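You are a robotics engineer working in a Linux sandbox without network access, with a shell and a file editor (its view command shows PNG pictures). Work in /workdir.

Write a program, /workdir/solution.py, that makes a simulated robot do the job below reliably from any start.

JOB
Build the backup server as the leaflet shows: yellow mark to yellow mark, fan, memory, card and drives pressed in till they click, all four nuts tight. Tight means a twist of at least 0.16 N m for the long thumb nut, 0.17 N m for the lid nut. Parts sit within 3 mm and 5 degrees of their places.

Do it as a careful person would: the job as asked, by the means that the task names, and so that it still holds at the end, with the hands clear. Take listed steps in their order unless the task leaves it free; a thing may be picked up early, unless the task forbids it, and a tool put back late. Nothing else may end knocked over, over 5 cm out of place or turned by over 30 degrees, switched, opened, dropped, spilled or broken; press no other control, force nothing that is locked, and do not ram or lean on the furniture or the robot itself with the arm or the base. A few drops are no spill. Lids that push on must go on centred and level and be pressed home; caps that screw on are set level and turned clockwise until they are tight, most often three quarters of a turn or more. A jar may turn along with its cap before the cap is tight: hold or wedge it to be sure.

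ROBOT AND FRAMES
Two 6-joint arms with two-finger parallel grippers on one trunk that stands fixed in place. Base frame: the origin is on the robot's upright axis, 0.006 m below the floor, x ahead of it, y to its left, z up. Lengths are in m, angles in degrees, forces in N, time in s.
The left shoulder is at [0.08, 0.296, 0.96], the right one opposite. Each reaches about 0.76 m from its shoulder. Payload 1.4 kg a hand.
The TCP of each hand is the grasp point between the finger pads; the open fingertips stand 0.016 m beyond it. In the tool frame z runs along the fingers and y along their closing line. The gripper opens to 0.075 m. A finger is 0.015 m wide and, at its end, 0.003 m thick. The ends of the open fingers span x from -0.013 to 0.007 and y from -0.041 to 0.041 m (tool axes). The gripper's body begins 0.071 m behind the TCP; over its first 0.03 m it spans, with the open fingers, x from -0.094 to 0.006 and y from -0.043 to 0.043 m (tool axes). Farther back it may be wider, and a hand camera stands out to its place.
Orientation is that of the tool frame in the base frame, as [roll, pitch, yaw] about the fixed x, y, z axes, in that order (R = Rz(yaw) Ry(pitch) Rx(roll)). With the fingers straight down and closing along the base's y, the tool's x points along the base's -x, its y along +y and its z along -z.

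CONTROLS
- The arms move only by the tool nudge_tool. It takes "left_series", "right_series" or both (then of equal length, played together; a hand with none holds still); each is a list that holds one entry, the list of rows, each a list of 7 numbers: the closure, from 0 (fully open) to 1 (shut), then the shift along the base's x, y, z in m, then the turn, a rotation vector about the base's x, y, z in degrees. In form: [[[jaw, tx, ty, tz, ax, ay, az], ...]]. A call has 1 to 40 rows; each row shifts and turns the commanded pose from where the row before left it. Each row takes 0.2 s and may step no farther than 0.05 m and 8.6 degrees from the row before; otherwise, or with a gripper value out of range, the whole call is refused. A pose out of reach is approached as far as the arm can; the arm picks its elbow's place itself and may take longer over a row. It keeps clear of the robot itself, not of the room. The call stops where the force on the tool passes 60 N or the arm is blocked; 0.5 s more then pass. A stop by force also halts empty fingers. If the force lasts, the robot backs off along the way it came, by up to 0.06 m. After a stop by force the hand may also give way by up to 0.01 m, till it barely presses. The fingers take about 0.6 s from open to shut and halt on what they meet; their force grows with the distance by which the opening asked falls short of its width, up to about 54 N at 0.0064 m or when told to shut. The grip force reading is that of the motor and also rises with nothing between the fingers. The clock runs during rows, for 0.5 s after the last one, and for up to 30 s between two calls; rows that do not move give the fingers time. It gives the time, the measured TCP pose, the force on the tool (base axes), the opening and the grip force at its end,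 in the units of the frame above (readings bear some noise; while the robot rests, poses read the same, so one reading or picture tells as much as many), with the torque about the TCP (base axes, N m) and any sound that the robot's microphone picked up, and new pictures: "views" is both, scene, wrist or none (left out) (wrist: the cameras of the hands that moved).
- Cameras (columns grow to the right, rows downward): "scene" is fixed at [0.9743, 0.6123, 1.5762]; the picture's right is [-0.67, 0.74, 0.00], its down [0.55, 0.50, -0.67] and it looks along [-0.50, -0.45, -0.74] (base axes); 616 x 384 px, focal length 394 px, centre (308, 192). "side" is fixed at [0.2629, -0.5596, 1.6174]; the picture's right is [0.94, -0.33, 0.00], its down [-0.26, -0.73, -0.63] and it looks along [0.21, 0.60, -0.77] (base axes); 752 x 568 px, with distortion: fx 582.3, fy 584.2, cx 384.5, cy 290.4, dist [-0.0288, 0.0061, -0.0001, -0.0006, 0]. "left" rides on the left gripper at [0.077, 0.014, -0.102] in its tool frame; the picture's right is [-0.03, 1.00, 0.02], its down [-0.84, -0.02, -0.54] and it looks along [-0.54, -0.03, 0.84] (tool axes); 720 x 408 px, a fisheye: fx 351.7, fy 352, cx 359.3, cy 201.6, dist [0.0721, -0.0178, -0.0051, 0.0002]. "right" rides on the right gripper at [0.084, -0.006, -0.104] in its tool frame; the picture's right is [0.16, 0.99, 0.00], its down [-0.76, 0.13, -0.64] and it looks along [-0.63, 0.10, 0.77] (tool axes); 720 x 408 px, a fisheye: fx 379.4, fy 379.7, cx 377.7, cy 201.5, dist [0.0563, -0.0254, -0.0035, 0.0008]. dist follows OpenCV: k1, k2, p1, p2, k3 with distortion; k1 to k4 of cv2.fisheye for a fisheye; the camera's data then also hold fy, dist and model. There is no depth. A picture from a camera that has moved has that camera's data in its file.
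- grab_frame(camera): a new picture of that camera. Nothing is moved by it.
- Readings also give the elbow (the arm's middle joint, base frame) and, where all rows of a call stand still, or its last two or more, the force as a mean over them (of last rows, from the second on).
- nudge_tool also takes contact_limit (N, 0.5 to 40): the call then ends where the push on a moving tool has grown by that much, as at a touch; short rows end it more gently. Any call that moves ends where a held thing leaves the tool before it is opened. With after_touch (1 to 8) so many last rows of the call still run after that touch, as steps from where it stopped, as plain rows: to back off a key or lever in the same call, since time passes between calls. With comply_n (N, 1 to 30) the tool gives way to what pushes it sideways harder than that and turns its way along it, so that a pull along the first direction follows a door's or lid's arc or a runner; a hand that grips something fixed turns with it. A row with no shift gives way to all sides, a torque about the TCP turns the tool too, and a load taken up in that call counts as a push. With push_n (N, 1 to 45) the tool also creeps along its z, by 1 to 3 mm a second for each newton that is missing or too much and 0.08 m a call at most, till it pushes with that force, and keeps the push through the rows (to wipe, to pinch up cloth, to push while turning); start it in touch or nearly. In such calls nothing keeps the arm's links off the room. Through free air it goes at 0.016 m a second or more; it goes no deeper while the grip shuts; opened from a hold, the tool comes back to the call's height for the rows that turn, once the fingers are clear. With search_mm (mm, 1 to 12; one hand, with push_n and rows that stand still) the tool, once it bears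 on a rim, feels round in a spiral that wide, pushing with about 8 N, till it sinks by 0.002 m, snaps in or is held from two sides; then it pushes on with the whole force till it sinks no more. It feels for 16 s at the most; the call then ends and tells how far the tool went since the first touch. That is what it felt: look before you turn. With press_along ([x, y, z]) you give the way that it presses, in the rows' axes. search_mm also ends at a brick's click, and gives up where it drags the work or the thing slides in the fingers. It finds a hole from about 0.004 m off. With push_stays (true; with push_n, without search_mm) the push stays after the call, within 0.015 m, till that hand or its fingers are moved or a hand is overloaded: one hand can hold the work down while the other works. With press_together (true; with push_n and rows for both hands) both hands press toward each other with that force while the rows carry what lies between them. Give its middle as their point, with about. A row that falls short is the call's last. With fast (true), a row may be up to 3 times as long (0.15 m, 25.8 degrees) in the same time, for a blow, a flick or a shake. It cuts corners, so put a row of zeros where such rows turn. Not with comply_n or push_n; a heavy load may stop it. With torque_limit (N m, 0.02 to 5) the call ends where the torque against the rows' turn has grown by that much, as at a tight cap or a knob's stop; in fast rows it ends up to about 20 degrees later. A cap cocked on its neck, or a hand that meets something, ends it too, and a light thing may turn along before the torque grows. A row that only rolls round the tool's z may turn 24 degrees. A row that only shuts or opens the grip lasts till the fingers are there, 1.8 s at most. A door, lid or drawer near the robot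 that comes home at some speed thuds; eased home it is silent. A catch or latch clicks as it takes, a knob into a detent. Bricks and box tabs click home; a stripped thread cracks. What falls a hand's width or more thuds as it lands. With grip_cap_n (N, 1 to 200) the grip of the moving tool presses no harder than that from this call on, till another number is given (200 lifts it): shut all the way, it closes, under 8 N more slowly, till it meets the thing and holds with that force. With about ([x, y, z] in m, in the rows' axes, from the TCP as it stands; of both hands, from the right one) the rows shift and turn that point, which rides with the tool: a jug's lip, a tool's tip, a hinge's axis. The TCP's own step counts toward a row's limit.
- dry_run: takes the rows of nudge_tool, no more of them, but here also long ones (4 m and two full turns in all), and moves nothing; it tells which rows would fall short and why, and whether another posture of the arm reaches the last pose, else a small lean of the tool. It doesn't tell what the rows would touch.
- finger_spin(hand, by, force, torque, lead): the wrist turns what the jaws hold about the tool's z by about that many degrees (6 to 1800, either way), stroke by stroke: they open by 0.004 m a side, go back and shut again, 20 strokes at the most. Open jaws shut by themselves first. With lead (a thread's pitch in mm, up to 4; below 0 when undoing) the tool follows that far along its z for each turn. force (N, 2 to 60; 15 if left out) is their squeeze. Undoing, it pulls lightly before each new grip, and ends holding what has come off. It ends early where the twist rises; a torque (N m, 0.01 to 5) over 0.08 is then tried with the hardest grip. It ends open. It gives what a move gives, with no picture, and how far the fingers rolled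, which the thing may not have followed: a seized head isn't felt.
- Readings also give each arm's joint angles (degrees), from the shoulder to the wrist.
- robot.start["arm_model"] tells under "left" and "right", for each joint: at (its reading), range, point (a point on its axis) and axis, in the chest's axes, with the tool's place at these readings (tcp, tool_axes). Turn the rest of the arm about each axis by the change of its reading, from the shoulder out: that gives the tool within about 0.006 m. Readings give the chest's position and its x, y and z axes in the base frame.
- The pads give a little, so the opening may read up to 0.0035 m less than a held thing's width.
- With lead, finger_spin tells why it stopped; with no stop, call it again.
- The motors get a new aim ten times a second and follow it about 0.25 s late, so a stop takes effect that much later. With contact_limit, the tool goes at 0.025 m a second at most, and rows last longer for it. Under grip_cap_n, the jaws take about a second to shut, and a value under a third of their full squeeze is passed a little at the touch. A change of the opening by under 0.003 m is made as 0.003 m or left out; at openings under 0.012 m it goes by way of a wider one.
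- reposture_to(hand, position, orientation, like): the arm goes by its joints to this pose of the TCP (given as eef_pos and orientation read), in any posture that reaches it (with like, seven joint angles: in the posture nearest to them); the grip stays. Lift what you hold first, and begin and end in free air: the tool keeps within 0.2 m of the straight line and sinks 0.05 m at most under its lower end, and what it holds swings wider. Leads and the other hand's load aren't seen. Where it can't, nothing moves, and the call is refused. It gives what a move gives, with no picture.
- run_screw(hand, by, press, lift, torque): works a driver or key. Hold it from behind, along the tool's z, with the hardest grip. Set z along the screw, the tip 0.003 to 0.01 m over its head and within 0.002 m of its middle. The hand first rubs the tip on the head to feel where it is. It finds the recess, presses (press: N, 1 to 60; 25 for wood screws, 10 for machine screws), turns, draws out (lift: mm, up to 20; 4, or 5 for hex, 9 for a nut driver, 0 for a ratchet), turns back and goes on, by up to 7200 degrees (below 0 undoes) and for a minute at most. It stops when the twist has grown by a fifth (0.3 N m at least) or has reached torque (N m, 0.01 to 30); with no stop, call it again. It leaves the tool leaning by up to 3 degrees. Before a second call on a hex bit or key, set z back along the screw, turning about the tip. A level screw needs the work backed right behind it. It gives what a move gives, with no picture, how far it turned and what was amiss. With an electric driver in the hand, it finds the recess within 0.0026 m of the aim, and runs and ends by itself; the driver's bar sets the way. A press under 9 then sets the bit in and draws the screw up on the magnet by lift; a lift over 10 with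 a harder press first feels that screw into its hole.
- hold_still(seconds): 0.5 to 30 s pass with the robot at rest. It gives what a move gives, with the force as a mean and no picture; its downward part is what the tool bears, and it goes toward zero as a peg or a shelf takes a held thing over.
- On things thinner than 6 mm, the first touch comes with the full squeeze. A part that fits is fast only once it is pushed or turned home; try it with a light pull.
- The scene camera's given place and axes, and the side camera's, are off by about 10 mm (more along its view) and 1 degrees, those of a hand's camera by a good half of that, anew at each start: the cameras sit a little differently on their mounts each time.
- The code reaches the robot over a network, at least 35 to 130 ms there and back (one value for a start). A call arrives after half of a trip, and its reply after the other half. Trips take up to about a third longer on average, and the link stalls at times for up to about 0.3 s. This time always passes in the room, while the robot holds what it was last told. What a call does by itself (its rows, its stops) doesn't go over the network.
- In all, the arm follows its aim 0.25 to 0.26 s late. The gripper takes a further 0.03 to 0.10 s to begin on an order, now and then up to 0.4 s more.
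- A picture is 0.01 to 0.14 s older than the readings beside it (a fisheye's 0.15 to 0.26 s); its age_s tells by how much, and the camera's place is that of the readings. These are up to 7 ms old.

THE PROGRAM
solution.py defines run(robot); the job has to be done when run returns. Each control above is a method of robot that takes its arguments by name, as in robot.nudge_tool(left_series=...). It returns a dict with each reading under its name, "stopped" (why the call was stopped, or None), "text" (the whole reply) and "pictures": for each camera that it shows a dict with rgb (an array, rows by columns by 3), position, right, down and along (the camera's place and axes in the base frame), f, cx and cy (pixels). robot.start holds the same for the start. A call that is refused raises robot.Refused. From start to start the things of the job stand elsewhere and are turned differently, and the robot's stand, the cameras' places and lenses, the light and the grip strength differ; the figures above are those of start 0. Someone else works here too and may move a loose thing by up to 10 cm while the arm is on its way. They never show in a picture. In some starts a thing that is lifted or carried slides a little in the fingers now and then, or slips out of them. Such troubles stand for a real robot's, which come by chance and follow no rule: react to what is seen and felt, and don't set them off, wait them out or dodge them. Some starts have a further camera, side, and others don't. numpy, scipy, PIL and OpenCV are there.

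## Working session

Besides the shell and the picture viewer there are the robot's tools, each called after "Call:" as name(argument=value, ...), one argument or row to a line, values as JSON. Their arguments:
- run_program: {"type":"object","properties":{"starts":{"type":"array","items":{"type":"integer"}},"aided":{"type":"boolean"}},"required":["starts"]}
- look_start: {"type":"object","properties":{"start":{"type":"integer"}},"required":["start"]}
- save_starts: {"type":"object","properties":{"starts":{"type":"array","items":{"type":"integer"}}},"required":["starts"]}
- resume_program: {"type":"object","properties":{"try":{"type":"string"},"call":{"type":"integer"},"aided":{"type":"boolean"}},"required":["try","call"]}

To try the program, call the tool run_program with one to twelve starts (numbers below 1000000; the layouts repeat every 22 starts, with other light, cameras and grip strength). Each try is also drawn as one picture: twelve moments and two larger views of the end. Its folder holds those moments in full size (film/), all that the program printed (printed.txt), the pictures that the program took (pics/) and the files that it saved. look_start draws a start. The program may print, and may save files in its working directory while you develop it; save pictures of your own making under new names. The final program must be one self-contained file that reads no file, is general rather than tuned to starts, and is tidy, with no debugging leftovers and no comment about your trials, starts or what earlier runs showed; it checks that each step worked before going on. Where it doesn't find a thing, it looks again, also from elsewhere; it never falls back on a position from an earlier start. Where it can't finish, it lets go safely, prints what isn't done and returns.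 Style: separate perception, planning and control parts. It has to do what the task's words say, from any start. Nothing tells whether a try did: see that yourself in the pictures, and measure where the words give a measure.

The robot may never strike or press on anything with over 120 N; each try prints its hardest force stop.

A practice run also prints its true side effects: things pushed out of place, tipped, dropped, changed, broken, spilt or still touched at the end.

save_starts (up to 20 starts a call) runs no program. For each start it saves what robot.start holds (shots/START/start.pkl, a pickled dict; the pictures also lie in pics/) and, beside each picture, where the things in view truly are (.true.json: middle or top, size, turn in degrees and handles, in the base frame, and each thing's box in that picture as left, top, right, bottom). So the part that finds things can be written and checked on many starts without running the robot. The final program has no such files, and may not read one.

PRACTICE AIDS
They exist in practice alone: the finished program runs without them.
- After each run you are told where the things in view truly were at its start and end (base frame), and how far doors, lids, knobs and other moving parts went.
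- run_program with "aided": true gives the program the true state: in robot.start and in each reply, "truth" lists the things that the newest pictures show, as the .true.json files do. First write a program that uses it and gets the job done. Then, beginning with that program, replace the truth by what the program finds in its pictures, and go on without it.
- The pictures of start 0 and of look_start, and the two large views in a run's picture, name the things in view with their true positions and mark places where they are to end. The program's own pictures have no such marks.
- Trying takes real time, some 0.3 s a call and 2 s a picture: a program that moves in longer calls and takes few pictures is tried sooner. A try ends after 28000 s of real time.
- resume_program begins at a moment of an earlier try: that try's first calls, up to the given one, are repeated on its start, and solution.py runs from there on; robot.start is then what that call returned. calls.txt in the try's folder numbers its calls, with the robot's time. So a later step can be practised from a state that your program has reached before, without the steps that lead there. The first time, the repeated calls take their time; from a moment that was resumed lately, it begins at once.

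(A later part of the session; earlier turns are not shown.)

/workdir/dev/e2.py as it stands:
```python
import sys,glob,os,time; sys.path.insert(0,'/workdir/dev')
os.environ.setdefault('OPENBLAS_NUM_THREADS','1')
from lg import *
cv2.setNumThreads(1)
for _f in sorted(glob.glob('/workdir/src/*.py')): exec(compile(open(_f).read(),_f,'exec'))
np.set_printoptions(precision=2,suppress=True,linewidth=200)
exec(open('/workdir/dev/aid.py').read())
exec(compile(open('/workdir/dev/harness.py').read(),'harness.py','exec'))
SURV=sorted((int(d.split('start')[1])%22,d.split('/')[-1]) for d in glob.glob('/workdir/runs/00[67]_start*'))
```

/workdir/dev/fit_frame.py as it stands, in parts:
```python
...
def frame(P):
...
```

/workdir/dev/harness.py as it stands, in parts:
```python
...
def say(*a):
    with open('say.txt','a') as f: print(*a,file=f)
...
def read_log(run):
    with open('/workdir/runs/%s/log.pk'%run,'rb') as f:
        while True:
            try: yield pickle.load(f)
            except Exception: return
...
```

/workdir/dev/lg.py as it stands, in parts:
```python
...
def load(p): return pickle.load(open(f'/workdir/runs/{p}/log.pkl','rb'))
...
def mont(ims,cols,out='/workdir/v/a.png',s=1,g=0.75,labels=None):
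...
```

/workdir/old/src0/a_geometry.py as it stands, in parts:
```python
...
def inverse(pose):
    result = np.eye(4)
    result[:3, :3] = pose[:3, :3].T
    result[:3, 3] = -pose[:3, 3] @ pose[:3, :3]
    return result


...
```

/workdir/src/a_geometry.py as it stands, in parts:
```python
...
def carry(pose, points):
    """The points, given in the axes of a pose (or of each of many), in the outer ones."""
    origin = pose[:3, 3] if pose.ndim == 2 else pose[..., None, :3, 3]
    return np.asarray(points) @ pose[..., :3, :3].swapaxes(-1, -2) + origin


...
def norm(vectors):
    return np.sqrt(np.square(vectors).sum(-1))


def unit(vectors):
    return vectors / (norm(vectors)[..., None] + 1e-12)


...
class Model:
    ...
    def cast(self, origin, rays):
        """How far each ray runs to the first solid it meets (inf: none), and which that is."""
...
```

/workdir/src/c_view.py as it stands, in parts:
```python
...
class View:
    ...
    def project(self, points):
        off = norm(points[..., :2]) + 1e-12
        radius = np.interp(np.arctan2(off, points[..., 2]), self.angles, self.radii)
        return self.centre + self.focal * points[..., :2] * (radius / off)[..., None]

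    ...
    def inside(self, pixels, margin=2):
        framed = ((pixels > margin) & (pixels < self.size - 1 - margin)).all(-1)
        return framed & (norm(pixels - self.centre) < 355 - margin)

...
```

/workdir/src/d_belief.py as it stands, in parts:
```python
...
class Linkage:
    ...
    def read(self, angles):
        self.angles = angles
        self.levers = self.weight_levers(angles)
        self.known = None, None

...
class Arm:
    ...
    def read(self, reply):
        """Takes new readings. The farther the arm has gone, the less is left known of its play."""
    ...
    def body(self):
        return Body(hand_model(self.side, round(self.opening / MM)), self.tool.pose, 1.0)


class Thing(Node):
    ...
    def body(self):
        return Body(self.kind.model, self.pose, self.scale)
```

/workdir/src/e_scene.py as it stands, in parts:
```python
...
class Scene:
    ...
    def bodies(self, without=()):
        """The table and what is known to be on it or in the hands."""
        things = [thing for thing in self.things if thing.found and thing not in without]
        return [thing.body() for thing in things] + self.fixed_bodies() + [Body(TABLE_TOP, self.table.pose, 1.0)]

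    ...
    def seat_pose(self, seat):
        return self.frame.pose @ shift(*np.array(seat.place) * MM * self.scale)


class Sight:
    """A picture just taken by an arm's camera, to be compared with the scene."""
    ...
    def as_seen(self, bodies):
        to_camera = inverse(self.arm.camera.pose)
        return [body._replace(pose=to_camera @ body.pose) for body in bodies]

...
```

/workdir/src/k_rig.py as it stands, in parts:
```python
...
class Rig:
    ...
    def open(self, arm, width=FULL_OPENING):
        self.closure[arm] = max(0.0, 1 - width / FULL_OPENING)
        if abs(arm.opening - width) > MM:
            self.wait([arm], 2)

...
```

```bash
cd /workdir/dev && cat lg.py && sed -n '/def shots/,/^def /p' ba2.py && cat > sh.py <<'EOF'
from e2 import *
def shot(run,n):
    for k,(name,kw,r) in enumerate(read_log(run)):
        if k==n: break
    sc=pickle.load(open('/workdir/runs/%s/sc_%d.pkl'%(run,n),'rb'))
    return sc,r,[Sight(sc,a,r['pictures'][a.name]) for a in sc.arms if a.name in r['pictures']]
def crop(si,p,w=160,h=90,k=5,g=.4):
    c=si.view.project(carry(inverse(si.arm.camera.pose),p)).astype(int); c=np.clip(c,(w//2,h//2),si.view.size-(w//2,h//2))
    im=si.view.rgb[c[1]-h//2:c[1]+h//2,c[0]-w//2:c[0]+w//2]
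    return cv2.resize((255*(im/255.)**g).astype(np.uint8),None,fx=k,fy=k,interpolation=cv2.INTER_CUBIC)
EOF
rm -f ../v/a.png; python - <<'EOF'
from sh import *
ims=[]
for run,n in(('015_start1',321),):
    sc,r,S=shot(run,n)
    ims+=[crop(S[0],sc.seat_pose(SEATS[5])[:3,3]+.015*Z,200,140,4),crop(S[1],sc.seat_pose(SEATS[5])[:3,3],400,280,2)]
    print([ (t['name'],t['size']) for t in r['truth'] if t['name'] in('memory module','server frame','network card')])
mont(ims,2,g=1)
EOF
```

```text
import pickle,numpy as np,cv2
def load(p): return pickle.load(open(f'/workdir/runs/{p}/log.pkl','rb'))
def pics(L,tags):
    return [(i,h,r['pictures'][h],r) for i,(t,r,c) in enumerate(L) if t in tags for h in r['pictures'] if h in('left','right')]
def mont(ims,cols,out='/workdir/v/a.png',s=1,g=0.75,labels=None):
    ims=[cv2.resize(i,None,fx=s,fy=s,interpolation=cv2.INTER_CUBIC if s>1 else cv2.INTER_AREA) for i in ims]
    ims=[(255*(i/255.)**g).astype(np.uint8) for i in ims]
    if labels:
        for i,l in zip(ims,labels): cv2.putText(i,str(l),(3,14),0,0.5,(255,255,0),1)
    h=max(i.shape[0] for i in ims); w=max(i.shape[1] for i in ims); rows=(len(ims)+cols-1)//cols
    o=np.zeros((rows*h,cols*w,3),np.uint8)
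    for k,i in enumerate(ims): o[k//cols*h:k//cols*h+i.shape[0],k%cols*w:k%cols*w+i.shape[1]]=i
    cv2.imwrite(out,o[...,::-1])
def shots(run):
    for n,(name,kw,r) in enumerate(read_log(run)):
        f='/workdir/runs/%s/sc_%d.pkl'%(run,n)
        if r['pictures'] and os.path.exists(f):
            sc=pickle.load(open(f,'rb'))
            for a in sc.arms:
                if a.name in r['pictures']: yield n,sc,a,r['pictures'][a.name],r.get('truth')
def collect(runs,kind,every=1,maxd=.42,minscore=.5):
[('server frame', [0.252, 0.19, 0.107]), ('memory module', [0.129, 0.006, 0.032]), ('memory module', [0.129, 0.006, 0.032]), ('network card', [0.014, 0.078, 0.053])]
```

View /workdir/v/a.png

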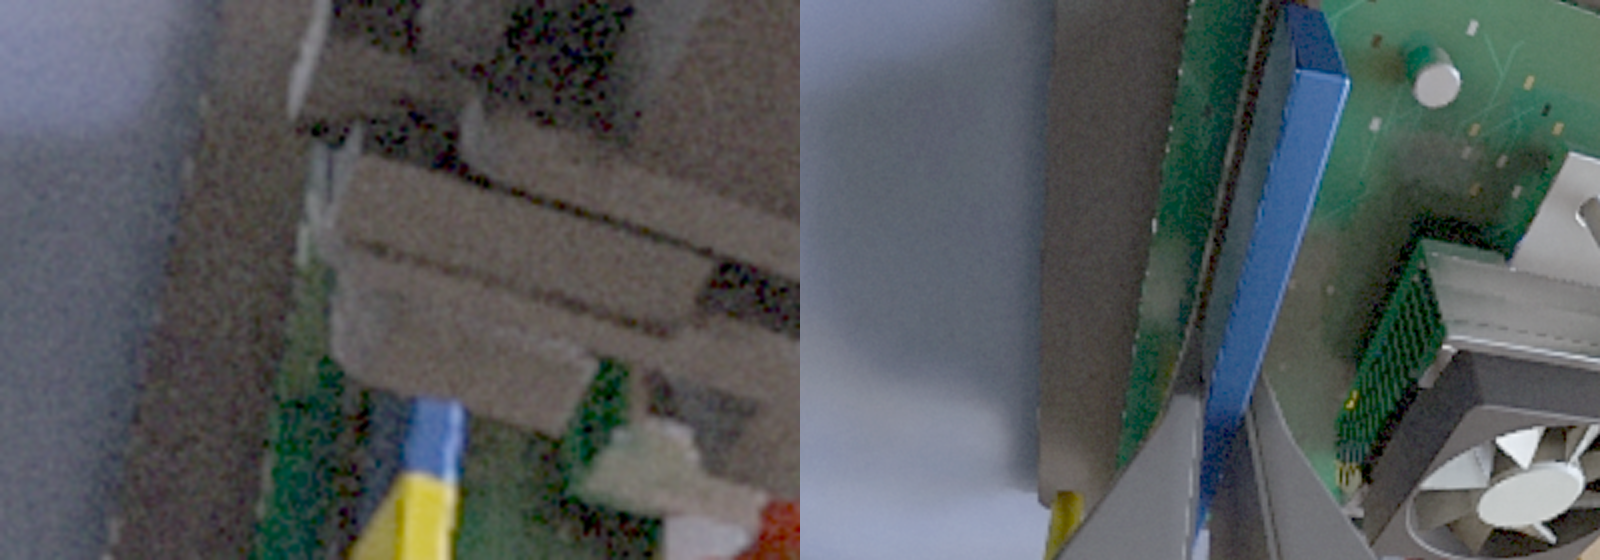

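```bash
cd /workdir/dev && rm -f ../v/a.png; python - <<'EOF'
from sh import *
C={}
for run in('015_start3','015_start8','015_start11','015_start32','015_start15','015_start9'):
  for n,(name,kw,r) in enumerate(read_log(run)):
    f='/workdir/runs/%s/sc_%d.pkl'%(run,n)
    if n>290: break
    if r['pictures'] and os.path.exists(f):
        sc=pickle.load(open(f,'rb'))
        for a in sc.arms:
            if a.name not in r['pictures']: continue
            si=Sight(sc,a,r['pictures'][a.name])
            for key,p in(('card',(-103,0,19)),('mem',(-75,60,19)),('mem',(-75,-60,19))):
                p=carry(sc.frame.pose,np.array(p)*MM*sc.scale); q=carry(inverse(a.camera.pose),p)
                if si.view.inside(si.view.project(q),50) and cast(si.as_seen(sc.bodies()+[b.body() for b in sc.arms]),unit(q)[None])[0][0]>norm(q)-.004 and norm(q)<.2:
                    im=crop(si,p,130,100,4,.5); C.setdefault((key,run),[]).append((norm(q),im))
ims=[]
for key in('card','mem'):
    L=[min(v,key=lambda e:e[0]) for k,v in C.items() if k[0]==key]; L.sort(key=lambda e:-e[1].mean()); ims+=[e[1] for e in L[:3]]
mont(ims,3,g=1)
EOF
```

```text
(no output)
```

View /workdir/v/a.png

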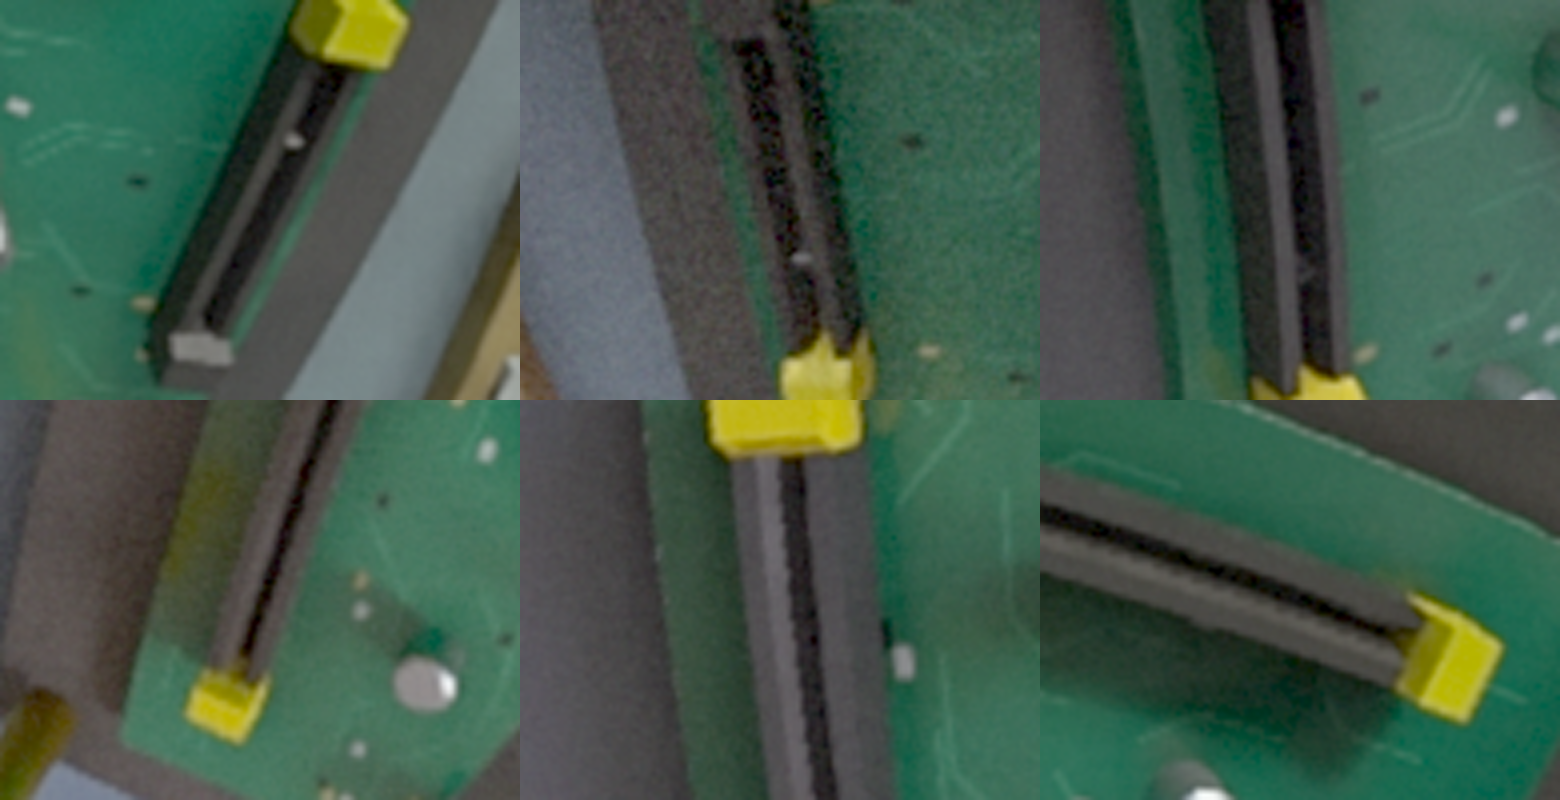

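```bash
cd /workdir && cat > dev/sec.sh <<'EOF'
#!/bin/bash
# sec.sh run 'plan regex' nth
awk -v p="^plan $2" -v k="${3:-1}" '/^plan/{on=0} $0~p{c++; on=(c==k)} on' /workdir/runs/$1/say.txt | grep -v "^==" | sed 's/  */ /g; s/\[ /[/g; s/ \]/]/g' | cut -c1-${4:-150}
EOF
chmod +x dev/sec.sh; dev/sec.sh 015_start3 'processor fan' | head -36; echo; dev/sec.sh 015_start9 'processor fan' | sed -n '5,30p'
```

```text
plan processor fan cost 5.6 right slant 30.0 30.0
 #212 look r:fan 0.70/163 d3.3
 #217 look r:fan 0.79/165 d2.7
 miss [-0.2 0.2 0.1 -0.1 0.1 0.2]
 width 45.9/47.0 51.6
 #221 look r:fan 0.88/194 d0.5
 vantage True el 22 d 0.20 apart 121 cpu 0.1
 #224 look r:frame 0.74/218 d4.7 r:fan 0.57/186 d3.0 l:frame 0.79/149 d4.0 l:fan 0.82/144 d0.6
 was [2.4 -1.5 24.] est [8.6 0.8 23.1 0.6 -0.3 -0.9] true [8.3 0.4 25.2 90. 1.]
 #227 look r:frame 0.70/215 d1.4 r:fan 0.56/166 d0.3 l:frame 0.78/149 d0.2 l:fan 0.84/156 d3.3
 was [-1. -0.3 11.4] est [2.5 1.9 10.1 1. -0.2 1.5] true [-1.3 -0.3 12.5 91. 0.]
 strokes 18 z 3.0 2.8 3.4 3.3 3.2 3.1 3.3 3.6 3.0 3.7 3.3 3.1 3.3 3.1 3.1 2.4 2.7 2.9
 #251 look r:frame 0.67/208 d3.4 l:frame 0.78/152 d0.1 l:fan 0.78/150 d0.8
 was [-0.5 -0.3 2.9] est [1.4 2.2 3. 0.3 -0.6 0.4] true [-1.3 0.7 5. 90. 1.]
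 #253 look r:frame 0.72/218 d2.0 r:fan 0.52/170 d2.0 l:frame 0.82/149 d0.3 l:fan 0.85/150 d2.8
 was [2.5 0.3 15.6] est [4.7 0.7 14.1 -0.1 -0.4 0.4] true [0.8 -1.5 16.7 90. 1.]
 #256 look r:frame 0.73/220 d1.2 r:fan 0.53/174 d3.0 l:frame 0.79/146 d0.3 l:fan 0.78/160 d2.1
 was [0.3 -0.4 11.5] est [0.3 0.2 11.9 -0.1 -0.1 0.2] true [-3.5 -1.3 14.6 90. 1.]
 strokes 4 z 2.7 2.3 1.9 2.1
 #265 look r:frame 0.72/213 d1.8 r:fan 0.52/172 d2.0 l:frame 0.78/154 d0.3 l:fan 0.74/158 d1.1
 was [-1.5 0.4 2.1] est [-2.4 0.8 3.8 0.2 1.3 -0.2] true [-4.5 -0.2 5. 90. 1.]
 #267 look r:frame 0.73/213 d2.0 l:frame 0.77/138 d0.2 l:fan 0.85/147 d0.6
 was [-0.6 -2.4 11.7] est [0.5 -2.9 9.6 -0.5 0.2 -0.4] true [-1.4 -3.5 11.4 90. 1.]
 #270 look r:frame 0.74/221 d0.4 r:fan 0.55/169 d0.7 l:frame 0.74/150 d0.2 l:fan 0.81/149 d2.4
 was [-0.3 0.4 10.8] est [0.9 1.3 10.1 0.8 -0.5 -0.9] true [-2.4 -0.3 12.5 90. 1.]
 strokes 4 z 2.6 2.6 2.1 2.7
 #279 look r:frame 0.76/214 d1.2 l:frame 0.77/155 d0.2 l:fan 0.83/155 d1.5
 was [-0.7 0.1 2.7] est [-1.8 -0.9 3.5 -0.6 -0. 1.3] true [-5.7 -2.3 5. 91. 2.]
 #281 look r:frame 0.77/220 d1.8 l:frame 0.77/150 d0.2 l:fan 0.78/152 d0.7
 was [-1.7 -2.2 11.7] est [-1.4 -2.4 10.4 -1.6 -0.1 1.4] true [-4.7 -4.5 12.5 91. 3.]
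 #284 look r:frame 0.72/220 d1.0 r:fan 0.55/165 d2.1 l:frame 0.77/148 d0.2 l:fan 0.79/157 d0.8
 was [0.1 0.2 10.9] est [-0.6 -0.1 11.5 -0.1 0.7 0.] true [-2.4 -1.3 12.5 90. 1.]
 strokes 20 z 3.8 3.6 3.6 3.6 3.7 3.4 3.7 3.7 3.3 4.2 3.4 3.7 3.6 3.5 4.6 3.0 1.7 0.6 0.5 0.1
 #310 look r:frame 0.76/205 d4.2 l:frame 0.74/144 d0.1 l:fan 0.74/145 d0.5
 was [0.4 -2.2 0.1] est [3.3 0.5 0.7 -0.4 1. 0.7] true [0.8 -0.4 1.8 90. 1.]
SETBACK processor fan the processor fan does not go into its seat

 width 45.3/46.0 52.3
 #278 look r:fan 0.81/190 d1.5
 vantage True el 23 d 0.24 apart 110 cpu 0.1
 #281 look r:frame 0.73/151 d2.7 r:fan 0.68/159 d1.2 l:frame 0.88/79 d4.3 l:fan 0.76/162 d1.3
 was [-3.8 0.3 22.7] est [-6.3 -1.3 22.3 -0.7 -0.2 -0.9] true [-7. 0. 25.5 89. 2.]
 #284 look r:frame 0.72/142 d1.9 r:fan 0.62/159 d0.3 l:frame 0.91/77 d0.2 l:fan 0.82/138 d8.8
 was [3.1 -0.3 12.7] est [-5.1 -5. 10.2 -1.3 1.6 -0.2] true [1.7 -1.1 14.7 90. 1.]
 strokes 4 z 1.8 1.3 0.8 0.7
 #294 look r:frame 0.75/148 d0.4 l:frame 0.88/76 d0.3 l:fan 0.71/104 d0.6
 was [-2.1 3.2 0.7] est [-1.6 3.7 1.1 0.3 0.3 0.1] true [6. 7.6 5. 90. 2.]
 #296 look r:frame 0.72/143 d1.3 l:frame 0.86/75 d0.2 l:fan 0.79/146 d0.5
 was [-2.9 5.1 17.8] est [-2.9 5.8 16.8 1. 0.8 0.3] true [3.8 9.7 22.3 90. 2.]
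 #299 look r:frame 0.74/148 d0.5 l:frame 0.87/78 d0.1 l:fan 0.80/140 d0.4
 was [1.2 -1.1 12.6] est [0.8 -1.3 12.4 -0.2 0. -0.1] true [8.1 2.2 16.9 90. 1.]
 strokes 3 z 1.5 1.1 1.0
 #308 look r:frame 0.75/147 d0.8 l:frame 0.86/75 d0.1 l:fan 0.74/92 d0.2
 was [-1.4 0.3 1.] est [-1.2 -0.3 0.9 0. 0.2 0.1] true [6. 3.2 5. 90. 2.]
 press -12.0 [-0.6 -0.1 -1.7 0. 0.2 0.3] [0. -0.8 11.1]
 press -22.0 [-1.3 -1.1 -3.1 -0.3 0.3 0.5] [-3.4 -2.5 20.9]
 press -32.0 [-6.3 -3.4 -9.2 -1. 1.7 0.7] [-3.4 -3. 29.3]
 press -42.0 [-6.8 -3.9 -10.6 -1.1 1.8 0.8] [-2.1 -1.2 39.1]
 press -50.0 [-8. -4.3 -11.7 -1.2 2. 0.8] [-0.4 -1. 48.1]
 #318 look r:frame 0.72/153 d1.7 MISS fan
 => processor fan est [-0.6 -0.1 0.8] true [4.9 3.2 5. 90. 1.] clicks 0
 #321 look r:frame 0.72/217 d0.6 r:fan 0.58/185 d6.5
 press -12.0 [-0.2 -1.1 -1.3 -0.1 -0. -0.] [2.5 1. 10.8]
```

```bash
cd /workdir/dev && rm -f ../v/a.png; python - <<'EOF'
from sh import *
ims=[]
for run,n in(('015_start9',284),('015_start3',227),('015_start15',None)):
    if n is None: continue
    sc,r,S=shot(run,n); fan=sc.parts[4]
    for si in S:
        o=cv2.imread('/workdir/runs/%s/o_%d%s.jpg'%(run,n,si.arm.name[0]))[...,::-1]
        c=(si.view.project(carry(inverse(si.arm.camera.pose),fan.middle))*2).astype(int); h=130 if si.arm.load is None else 260
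        c=np.clip(c,h,np.array([1440,816])-h); ims.append(cv2.resize(o[c[1]-h:c[1]+h,c[0]-h:c[0]+h],(520,520),interpolation=cv2.INTER_CUBIC))
    sc,r,S=shot(run,217 if run[-1]=='3' else 321); ims.append(crop(S[0],sc.parts[4].middle,260,260,2,.5))
mont(ims,3,g=1)
EOF
```

```text
(no output)
```

View /workdir/v/a.png

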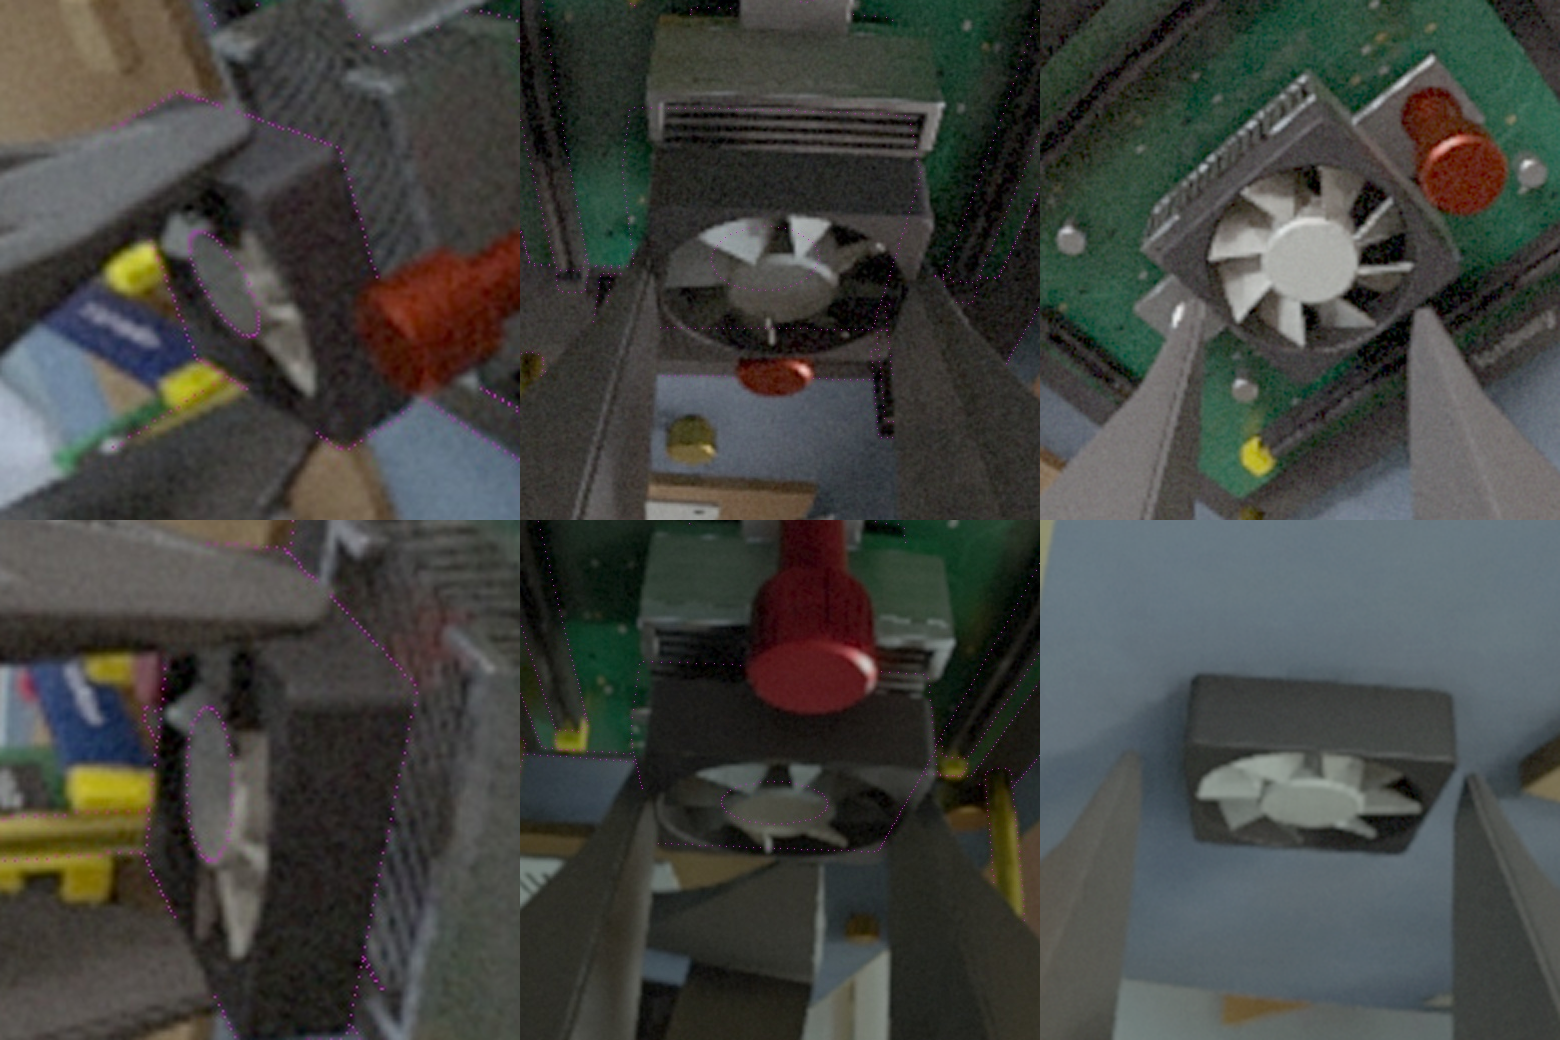

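```bash
cd /workdir && for s in 3 15 1; do dev/sec.sh 015_start$s 'server lid' | head -11; done; echo; dev/sec.sh 015_start11 'network'; dev/sec.sh 015_start11 'backup';  dev/sec.sh 015_start9 'backup' | grep -v look | head -14; dev/sec.sh 015_start32 'long' | grep -v look | head -12; dev/sec.sh 015_start3 'network'; dev/sec.sh 015_start41 'network'
```

```text
plan server lid cost 1.1 left slant 10.0 10.0
 #644 look l:lid 0.99/408 d2.7
 #649 look l:lid 0.99/387 d1.0
 miss [-0.1 0.4 -0.6 0.1 0.2 -0.1]
 width 12.9/12.2 51.5
 #654 look l:lid 0.95/424 d0.5
 vantage True el 50 d 0.25 apart 82 cpu 0.1
 #657 look l:lid 0.86/423 d0.0 r:lid 0.88/399 d4.4 MISS frame
 was [-0.8 -0.5 23.7] est [-0.3 -1.7 22.9 -1. 0.6 0.5] true [-0.1 -3.2 24.3 -179. 1.]
SETBACK server lid the server lid cannot be seen over its seat
plan server lid cost 1.3 left slant 10.0 10.0
 #712 look l:lid 1.00/429 d4.3
 #718 look l:lid 1.00/412 d1.5
 miss [-0.1 -0.1 -0.3 0.1 0.1 -0.]
 width 12.9/12.5 49.5
 #724 look l:lid 0.97/441 d0.5
 vantage True el 50 d 0.25 apart 85 cpu 0.1
 #727 look l:lid 0.87/446 d6.6 r:frame 0.72/52 d3.2 r:lid 0.89/359 d7.9
 was [-7.7 2.8 23.6] est [-9.5 4.9 12.8 -0.6 0.5 1.4] true [-10.3 4.6 12.5 -179. 1.]
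 #730 look l:lid 0.87/446 d0.1 r:frame 0.70/65 d0.5 r:lid 0.88/351 d2.8
 was [-7.9 -0.2 18.5] est [-10.1 0.2 16.7 -0.3 1.7 0.9] true [-10.5 0.4 16.7 -180. 3.]
plan server lid cost 2.7 left slant 20.0 20.0
 #755 look l:lid 0.99/469 d2.7
 #761 look l:lid 0.99/434 d1.7
SETBACK server lid the fingers do not get round the server lid

plan network card cost 3.1 right slant 20.0 20.0
 #564 look r:card 0.95/201 d2.1
 #569 look r:card 0.92/208 d3.4
SETBACK network card the fingers do not get round the network card
plan backup drive cost 6.6 right slant 20.0 20.0
 #575 nudge_tool None | right hand out of reach, approached as far as the arm can: row 11 (row 11: the arm can't take that pose from this posture; sho
 #576 look r:drive 0.99/127 d6.6
 #582 look r:drive 0.81/124 d5.0
SETBACK backup drive the fingers do not get round the backup drive
plan backup drive cost 1.9 right slant 0.0 0.0
 #714 nudge_tool None | heard: thud
 miss [-1.7 -1.5 -3.5 -0.1 0.4 0.]
 width 7.9/8.7 52.7
 vantage True el 22 d 0.24 apart 68 cpu 0.1
 was [1.1 0.5 48.6] est [-8.9 -1.4 46.1 -2.5 5.3 3.2] true [-0.8 1.1 50.9 -180. 1.]
 was [1.5 -3.5 38.8] est [1.3 -2. 38.4 -1.7 0.3 0.1] true [6.8 -1.1 43.3 177. 6.]
 strokes 7 z 29.1 28.3 27.9 26.9 27.3 27.3 27.3
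 was [7.2 2.4 27.3] est [7.4 1. 28.3 -0.8 0.7 -1.4] true [10. 1.1 31.5 176. 6.]
 was [6.1 -0.3 40.9] est [6.9 1.1 39.8 -0.5 1. -1.] true [10. 1.1 43.3 176. 6.]
 was [0. -0.2 40.3] est [-1. -0.6 40.2 1.2 -1.9 3.] true [1.4 -2.2 44.4 177. 7.]
 strokes 17 z 28.5 28.8 26.3 26.5 26.5 27.2 26.8 27.2 26.4 26.8 26.7 27.3 26.2 27.0 26.4 26.8 26.5
 was [-3.2 -1.5 26.5] est [-2.3 0.2 26.1 1.4 1.4 0.3] true [1.4 -1.1 29.3 175. 5.]
 was [-3.8 2.7 39.8] est [-5.6 0.9 38.5 1.5 1.8 0.5] true [-0.8 0. 42.2 175. 4.]
plan long thumb nut cost 8.8 right slant 40.0 40.0
 miss [2.9 -1. 1.9 -0.1 -0.7 -0.2]
 width 16.0/18.0 55.0
 vantage True el 23 d 0.25 apart 64 cpu 0.1
 was [-10.4 -2.9 24.9] est [-15.5 0.7 28.2 1.6 5.4 -0.7] true [-13.4 0.3 30. 156. 5.]
 was [-1.3 -1.5 15.7] est [-2. -3.2 14.4 -5.6 -0.5 -1.] true [-2.9 0.7 17.3 157. 1.]
 strokes 16 z 9.8 10.1 10.0 10.2 10.0 10.6 10.0 10.2 9.9 9.4 10.2 9.6 10.8 9.9 10.5 9.1
 was [6.1 4.1 9.1] est [4.1 10.2 7.3 1. -0.4 9.1] true [3.3 12. 10.4 167. 7.]
 was [1.1 7.9 23.6] est [1.2 5.1 22.2 -1.5 -0. 8.1] true [0.1 9. 25.1 167. 7.]
 was [-1.8 -2. 18.8] est [-1.3 -2.9 18. 6.2 -1. -0.3] true [-2.9 0.7 22.2 158. 8.]
 strokes 12 z 9.2 9.2 8.7 10.1 9.8 9.6 9.4 9.6 -1.6 -2.3 -3.3 -2.3
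 was [0.2 1.7 -2.3] est [-1.4 7.8 -2.3 -5.1 -1. 6.7] true [-2.9 12.1 0.6 160. 1.]
plan network card cost 4.2 right slant 20.0 20.0
 #521 look r:card 0.85/213 d4.8
 #526 look r:card 0.94/200 d2.9
 miss [-0.8 -1.1 -0.7 0.3 0.1 0.3]
 width 10.6/11.3 50.7
 #533 look r:card 0.82/188 d8.2
SETBACK network card the right arm cannot reach that far
 #536 nudge_tool None | heard: thud, thud, thud
plan network card cost 2.8 right slant 13.0 10.0
 #429 look r:card 0.77/255 d2.2
 #435 look r:card 0.65/217 d1.5
 miss [0. 0.7 0.2 0.1 0.1 -0.2]
 width 12.2/12.5 55.2
 #442 look r:card 0.59/192 d1.9
SETBACK network card the right arm cannot reach that far
 #445 nudge_tool None | heard: thud, thud, thud, thud
```

```bash
cd /workdir/dev && cat > mv.py <<'EOF'
from e2 import *
# when did things move
for run in sys.argv[2:]:
    last={}; out=[]; lines=open('/workdir/runs/%s/say.txt'%run).read().split('\n'); ctx={}; cur=''
    for l in lines:
        if l.startswith(('plan','way')): cur=' '.join(l.split()[1:3])+' '+l.split()[-1]
        m=re.match(r' *#(\d+) look',l)
        if m: ctx[int(m[1])]=cur
    for n,(name,kw,r) in enumerate(read_log(run)):
        for t in r.get('truth') or []:
            if sys.argv[1] in t['name']:
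                p=np.r_[np.array(t['centre'][:2])*1e3,t['yaw']]; q=last.get(t['name'])
                if q is not None and abs(p-q[1]).max()>2.1: out.append('#%d-%d %s (%s)'%(q[0],n,(p-q[1]).round().astype(int),ctx.get(n)))
                last[t['name']]=n,p
    print(run,*out,sep=' | ')
EOF
python mv.py board 015_start{1,3,8,9,11,15,32,41}; python mv.py frame 015_start{1,3,8,9,11,15,32,41}; ./sec.sh 015_start15 'server lid' | tail -n +12;  ./sec.sh 015_start9 'backup' | grep look | head -5; ./sec.sh 015_start32 'long' | grep look | head -6; grep -h -A22 spanner ../runs/015_start{8,32}/say.txt | grep -E "twist|true|spann" | sed 's/  */ /g' | cut -c1-100
```

```text
015_start1 | #715-716 [-19   1  -1] (None)
015_start3 | #594-595 [ 1  3 -1] (None) | #595-596 [-7  0 -1] (None)
015_start8 | #666-667 [-8  1 -1] (None)
015_start9 | #833-834 [-6 -1 -1] (None)
015_start11 | #583-584 [25 19  3] (None) | #586-587 [-27  -9   0] (None) | #587-588 [-8 -4  2] (None)
015_start15 | #633-634 [-9 -1  0] (None)
015_start32
015_start41 | #440-441 [-14   0   0] (None)
015_start1 | #28-29 [-210  -18    0] (None) | #238-239 [-7  1 -8] (None)
015_start3 | #25-26 [-147  -26  -19] (None)
015_start8 | #26-27 [-168    6   -3] (None)
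015_start9 | #26-27 [-164  -14   -5] (None)
015_start11 | #28-29 [-122   -9   -7] (None) | #30-31 [3 0 0] (None)
015_start15 | #26-27 [-131  -53   -5] (None) | #749-750 [ 2 -5 -2] (None)
015_start32 | #27-28 [-82 -28  -4] (None)
015_start41 | #27-28 [-40 -21 -15] (None)
 strokes 11 z 11.2 10.8 10.4 10.2 10.2 9.9 9.9 10.4 10.8 10.0 9.5
 #747 look l:lid 0.87/446 d1.0 r:frame 0.69/35 d8.1 r:lid 0.88/357 d4.8
 was [4.6 -5.2 9.5] est [-5.9 -8.6 8.4 -1.3 1.5 3.8] true [-6. -8.6 8.3 -176. 3.]
 #749 look l:lid 0.88/446 d0.3 r:frame 0.67/46 d0.6 r:lid 0.90/362 d2.4
 was [-4.1 -8.6 19.] est [-5.8 -9. 17.9 -1.4 2.2 3.6] true [-4.9 -9.6 18.8 -176. 3.]
 #752 look l:lid 0.89/446 d0.1 r:frame 0.78/51 d7.7 r:lid 0.94/368 d1.9
 was [-0.4 -4.3 17.7] est [-8.3 -8.5 16.7 -0.7 0.8 2.3] true [-7.6 -9.1 16.7 -177. 2.]
 strokes 1 z 15.1
 #759 look l:lid 0.90/451 d3.1 r:lid 0.91/395 d4.4 MISS frame
 was [10.3 3.2 15.1] est [12.9 4.6 10.7 1.5 -1.5 -1.] true [12.3 3.4 10.4 -180. 2.]
 #761 look l:lid 0.87/451 d0.7 r:frame 0.70/69 d1.5 r:lid 0.92/379 d2.7
 was [-7.5 -2.3 22.8] est [-16.5 -6.2 19.8 -0.9 3.6 -0.3] true [-17.2 -7.1 19.8 -180. 4.]
 #764 look l:lid 0.89/451 d0.2 r:frame 0.75/53 d0.3 r:lid 0.94/362 d4.4
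 was [-7.5 1.9 19.5] est [-10.8 2.3 17.9 -0.4 1.5 0.6] true [-10.8 2. 17.7 -179. 2.]
 strokes 1 z 14.0
 #771 look l:lid 0.88/451 d0.1 r:frame 0.84/45 d0.5 r:lid 0.92/363 d3.9
 was [-6.2 -0.6 14.] est [-9.8 -0.3 13.1 -0.5 1.6 1.4] true [-9.5 0.1 12.5 -178. 2.]
 #773 look l:lid 0.91/447 d0.2 r:lid 0.94/398 d5.9 MISS frame
 was [22.7 -6.4 36.8] est [24.6 -10.4 34. 0.4 -3.1 -2.7] true [25.4 -11. 34.5 178. 3.]
SETBACK server lid the server lid cannot be seen over its seat
 #716 look r:drive 0.83/180 d2.2
 #721 look r:drive 0.57/119 d2.2
 #728 look r:drive 0.69/108 d2.6
 #731 look r:frame 0.81/188 d2.5 r:drive 0.77/107 d0.6 l:frame 0.90/144 d2.8 l:drive 0.85/257 d8.4
 #734 look r:frame 0.74/180 d0.8 l:frame 0.88/134 d0.2 l:drive 0.80/242 d1.1
 #136 look r:nut 0.81/70 d2.7
 #140 look r:nut 0.98/47 d3.5
 #147 look r:nut 1.00/41 d4.4
 #150 look r:frame 0.74/204 d4.8 r:nut 0.83/45 d2.8 l:frame 0.90/173 d2.0 l:nut 0.99/57 d4.4
 #153 look r:frame 0.76/197 d2.0 r:nut 0.88/68 d2.5 l:frame 0.85/166 d0.2 l:nut 0.90/51 d2.8
 #175 look r:frame 0.77/192 d5.4 r:nut 0.89/46 d1.0 l:frame 0.89/164 d0.2 l:nut 0.92/66 d0.9
 spanner left span 225 lean 0.0
 twist 210 T 0.00>0.07 lag [ 1.4 1.2 -1.6 0.6 -0.1 0.4] h 6.6 grip 26.8 t 315.0
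 twist 210 T -0.02>0.04 lag [-0.3 -0.6 -0.1 -0. -0.3 1. ] h 6.1 grip 28.6 t 327.6
 true [ 0.1 -0.5 5.6 -166. 0. ]
 twist 210 T 0.02>0.08 lag [ 1.1 0.6 -0.2 0.1 -0.5 1.3] h 5.6 grip 29.0 t 339.6
 twist 210 T 0.03>0.09 lag [-0.1 0.3 -0.3 -0.1 -0.3 1.3] h 5.1 grip 28.6 t 350.2
 twist 210 T -0.03>0.10 lag [-0.1 0.3 1. 0. -0.5 0.8] h 4.6 grip 28.2 t 361.1
 twist 210 T 0.02>0.07 lag [0.2 0.7 0.2 0.7 0.1 0.7] h 4.1 grip 28.5 t 373.6
 true [ 0.1 0.4 3.6 18. 0. ]
 twist 210 T -0.06>0.11 lag [0.2 0.8 0.1 0.4 0.4 0.7] h 3.6 grip 29.3 t 384.9
 twist 210 T -0.01>0.12 lag [-0.5 -0.3 0.4 0.4 0.2 1. ] h 3.1 grip 29.9 t 395.8
 twist 210 T -0.04>0.07 lag [-0.7 -0.3 0.6 0.4 0.3 0.9] h 2.6 grip 29.0 t 406.8
 twist 210 T -0.03>0.05 lag [0.4 1. 0.5 0.2 0.1 1.3] h 2.1 grip 29.1 t 417.4
 true [ 0.1 0.4 0.7 -160. 0. ]
 twist 210 T 0.01>0.09 lag [0.2 0.5 0.2 0.5 0.2 1.6] h 1.6 grip 27.7 t 428.7
 twist 210 T -0.02>0.10 lag [ 0.7 0.9 1.4 0.3 -0.1 1.5] h 1.1 grip 28.7 t 439.3
 twist 210 T -0.03>0.42 lag [ 2.1 1.3 -0.2 0.4 -0.1 3.6] h 0.6 grip 29.4 t 449.9
 twist 0 T -0.01>0.17 lag [-1. -0.2 0. -0. 0.2 1.9] h 0.1 grip 50.7 t 457.2
 twist 0 T 0.17>0.35 lag [-1.7 -1.1 0.2 0.1 0.2 2.2] h 0.1 grip 51.3 t 458.0
 twist 0 T 0.35>0.48 lag [-0.8 0.5 -0.2 0.2 0.3 2.9] h 0.1 grip 50.8 t 459.0
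 twist 0 T 0.48>0.48 lag [ 0.5 0.4 -0.2 0.1 0. 3.9] h 0.1 grip 51.4 t 460.0
 spanner left span 165 lean 15.999999999999995
 twist 150 T -0.02>0.04 lag [ 0.6 1.7 -0.8 0.6 -0.4 0.5] h 2.8 grip 26.9 t 1045.0
 twist 150 T -0.02>0.06 lag [-0.9 0.3 -3.7 1.1 -0.2 0.6] h 2.4 grip 26.4 t 1055.8
 true [ 0.3 -1.8 3.4 -89. 0. ]
 twist 150 T 0.03>0.09 lag [ 0.1 2.2 -1. 1.1 -0.2 0.7] h 2.1 grip 27.2 t 1067.5
 twist 150 T -0.05>0.09 lag [-0.8 0.8 -6.4 1. 0.8 0.3] h 1.7 grip 26.7 t 1076.4
 twist 150 T -0.01>0.04 lag [-0.4 0.7 -1.5 0.9 -0.5 0.8] h 1.3 grip 26.6 t 1087.1
 twist 150 T 0.03>0.07 lag [-0.9 0.3 -0.6 1.1 -0.5 0.4] h 1.0 grip 25.9 t 1096.3
 true [ 0.3 -1.8 1.4 -26. 0. ]
 twist 150 T -0.01>0.11 lag [-1. -0.1 0.6 0.6 -0.6 0.7] h 0.6 grip 25.9 t 1106.5
 twist 150 T -0.01>0.04 lag [ 0.1 2.5 -4.8 1.1 0.1 0.1] h 0.2 grip 27.0 t 1117.1
 twist 150 T -0.03>0.05 lag [-0.1 1.9 -0.8 0.8 0.1 0.6] h -0.1 grip 26.7 t 1128.1
 twist 150 T -0.01>0.23 lag [-0.7 0.2 -3.4 0.8 0.5 1.7] h -0.5 grip 27.2 t 1137.6
 twist 0 T 0.03>0.18 lag [-0.4 -0.1 -0.4 -0. 0.3 1.8] h -0.9 grip 55.1 t 1144.1
 twist 0 T 0.18>0.42 lag [-0.1 0.4 -0.5 -0.1 0.3 2.8] h -0.9 grip 55.0 t 1144.9
 twist 0 T 0.42>0.49 lag [-0.3 -0. -0.4 0.1 0.3 3.3] h -0.9 grip 55.2 t 1145.7
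 twist 0 T 0.49>0.51 lag [ 0.2 0.6 -0.3 0.2 -0.2 3.3] h -0.9 grip 54.7 t 1146.8
 twist 0 T 0.06>0.06 lag [ 1.3 2.5 -3.9 0.8 0.2 0.7] h -0.9 grip 0.1 t 1149.0
 => lid nut est [-0.1 0.1 -0.8] true [ 0.3 -1.8 0.4 114. 0. ] clicks 1
```

```bash
cd /workdir/dev && cat >> sh.py <<'EOF'
def ov(run,n,h,part=None,size=(520,400),zoom=1.):
    o=cv2.imread('/workdir/runs/%s/o_%d%s.jpg'%(run,n,h))[...,::-1]
    if part is None: return cv2.resize(o,(size[0],size[0]*816//1440),interpolation=cv2.INTER_AREA)
    sc,r,S=shot(run,n); si=[s for s in S if s.arm.name[0]==h][0]
    c=(si.view.project(carry(inverse(si.arm.camera.pose),sc.parts[part].middle))*2).astype(int); w=(np.array(size)/2/zoom).astype(int)
    c=np.clip(c,w,np.array([1440,816])-w); return cv2.resize(o[c[1]-w[1]:c[1]+w[1],c[0]-w[0]:c[0]+w[0]],size,interpolation=cv2.INTER_CUBIC)
EOF
rm -f ../v/a.png; python - <<'EOF'
from sh import *
mont([ov('015_start11',569,'r'),ov('015_start15',752,'r'),ov('015_start1',761,'l'),ov('015_start9',731,'l',8,zoom=1.3),ov('015_start9',731,'r',8,zoom=.6),ov('015_start32',153,'l',2,zoom=2),ov('015_start32',153,'r',2,zoom=1),ov('015_start9',721,'r',8,zoom=.6),ov('015_start3',533,'r',7,zoom=.6)],3,g=1)
EOF
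ls ../runs/015_start11/film | head -20
```

```text
00_0s.png
01_49s.png
02_89s.png
03_128s.png
04_189s.png
05_265s.png
06_365s.png
07_508s.png
08_694s.png
09_816s.png
10_963s.png
11_1096s.png
```

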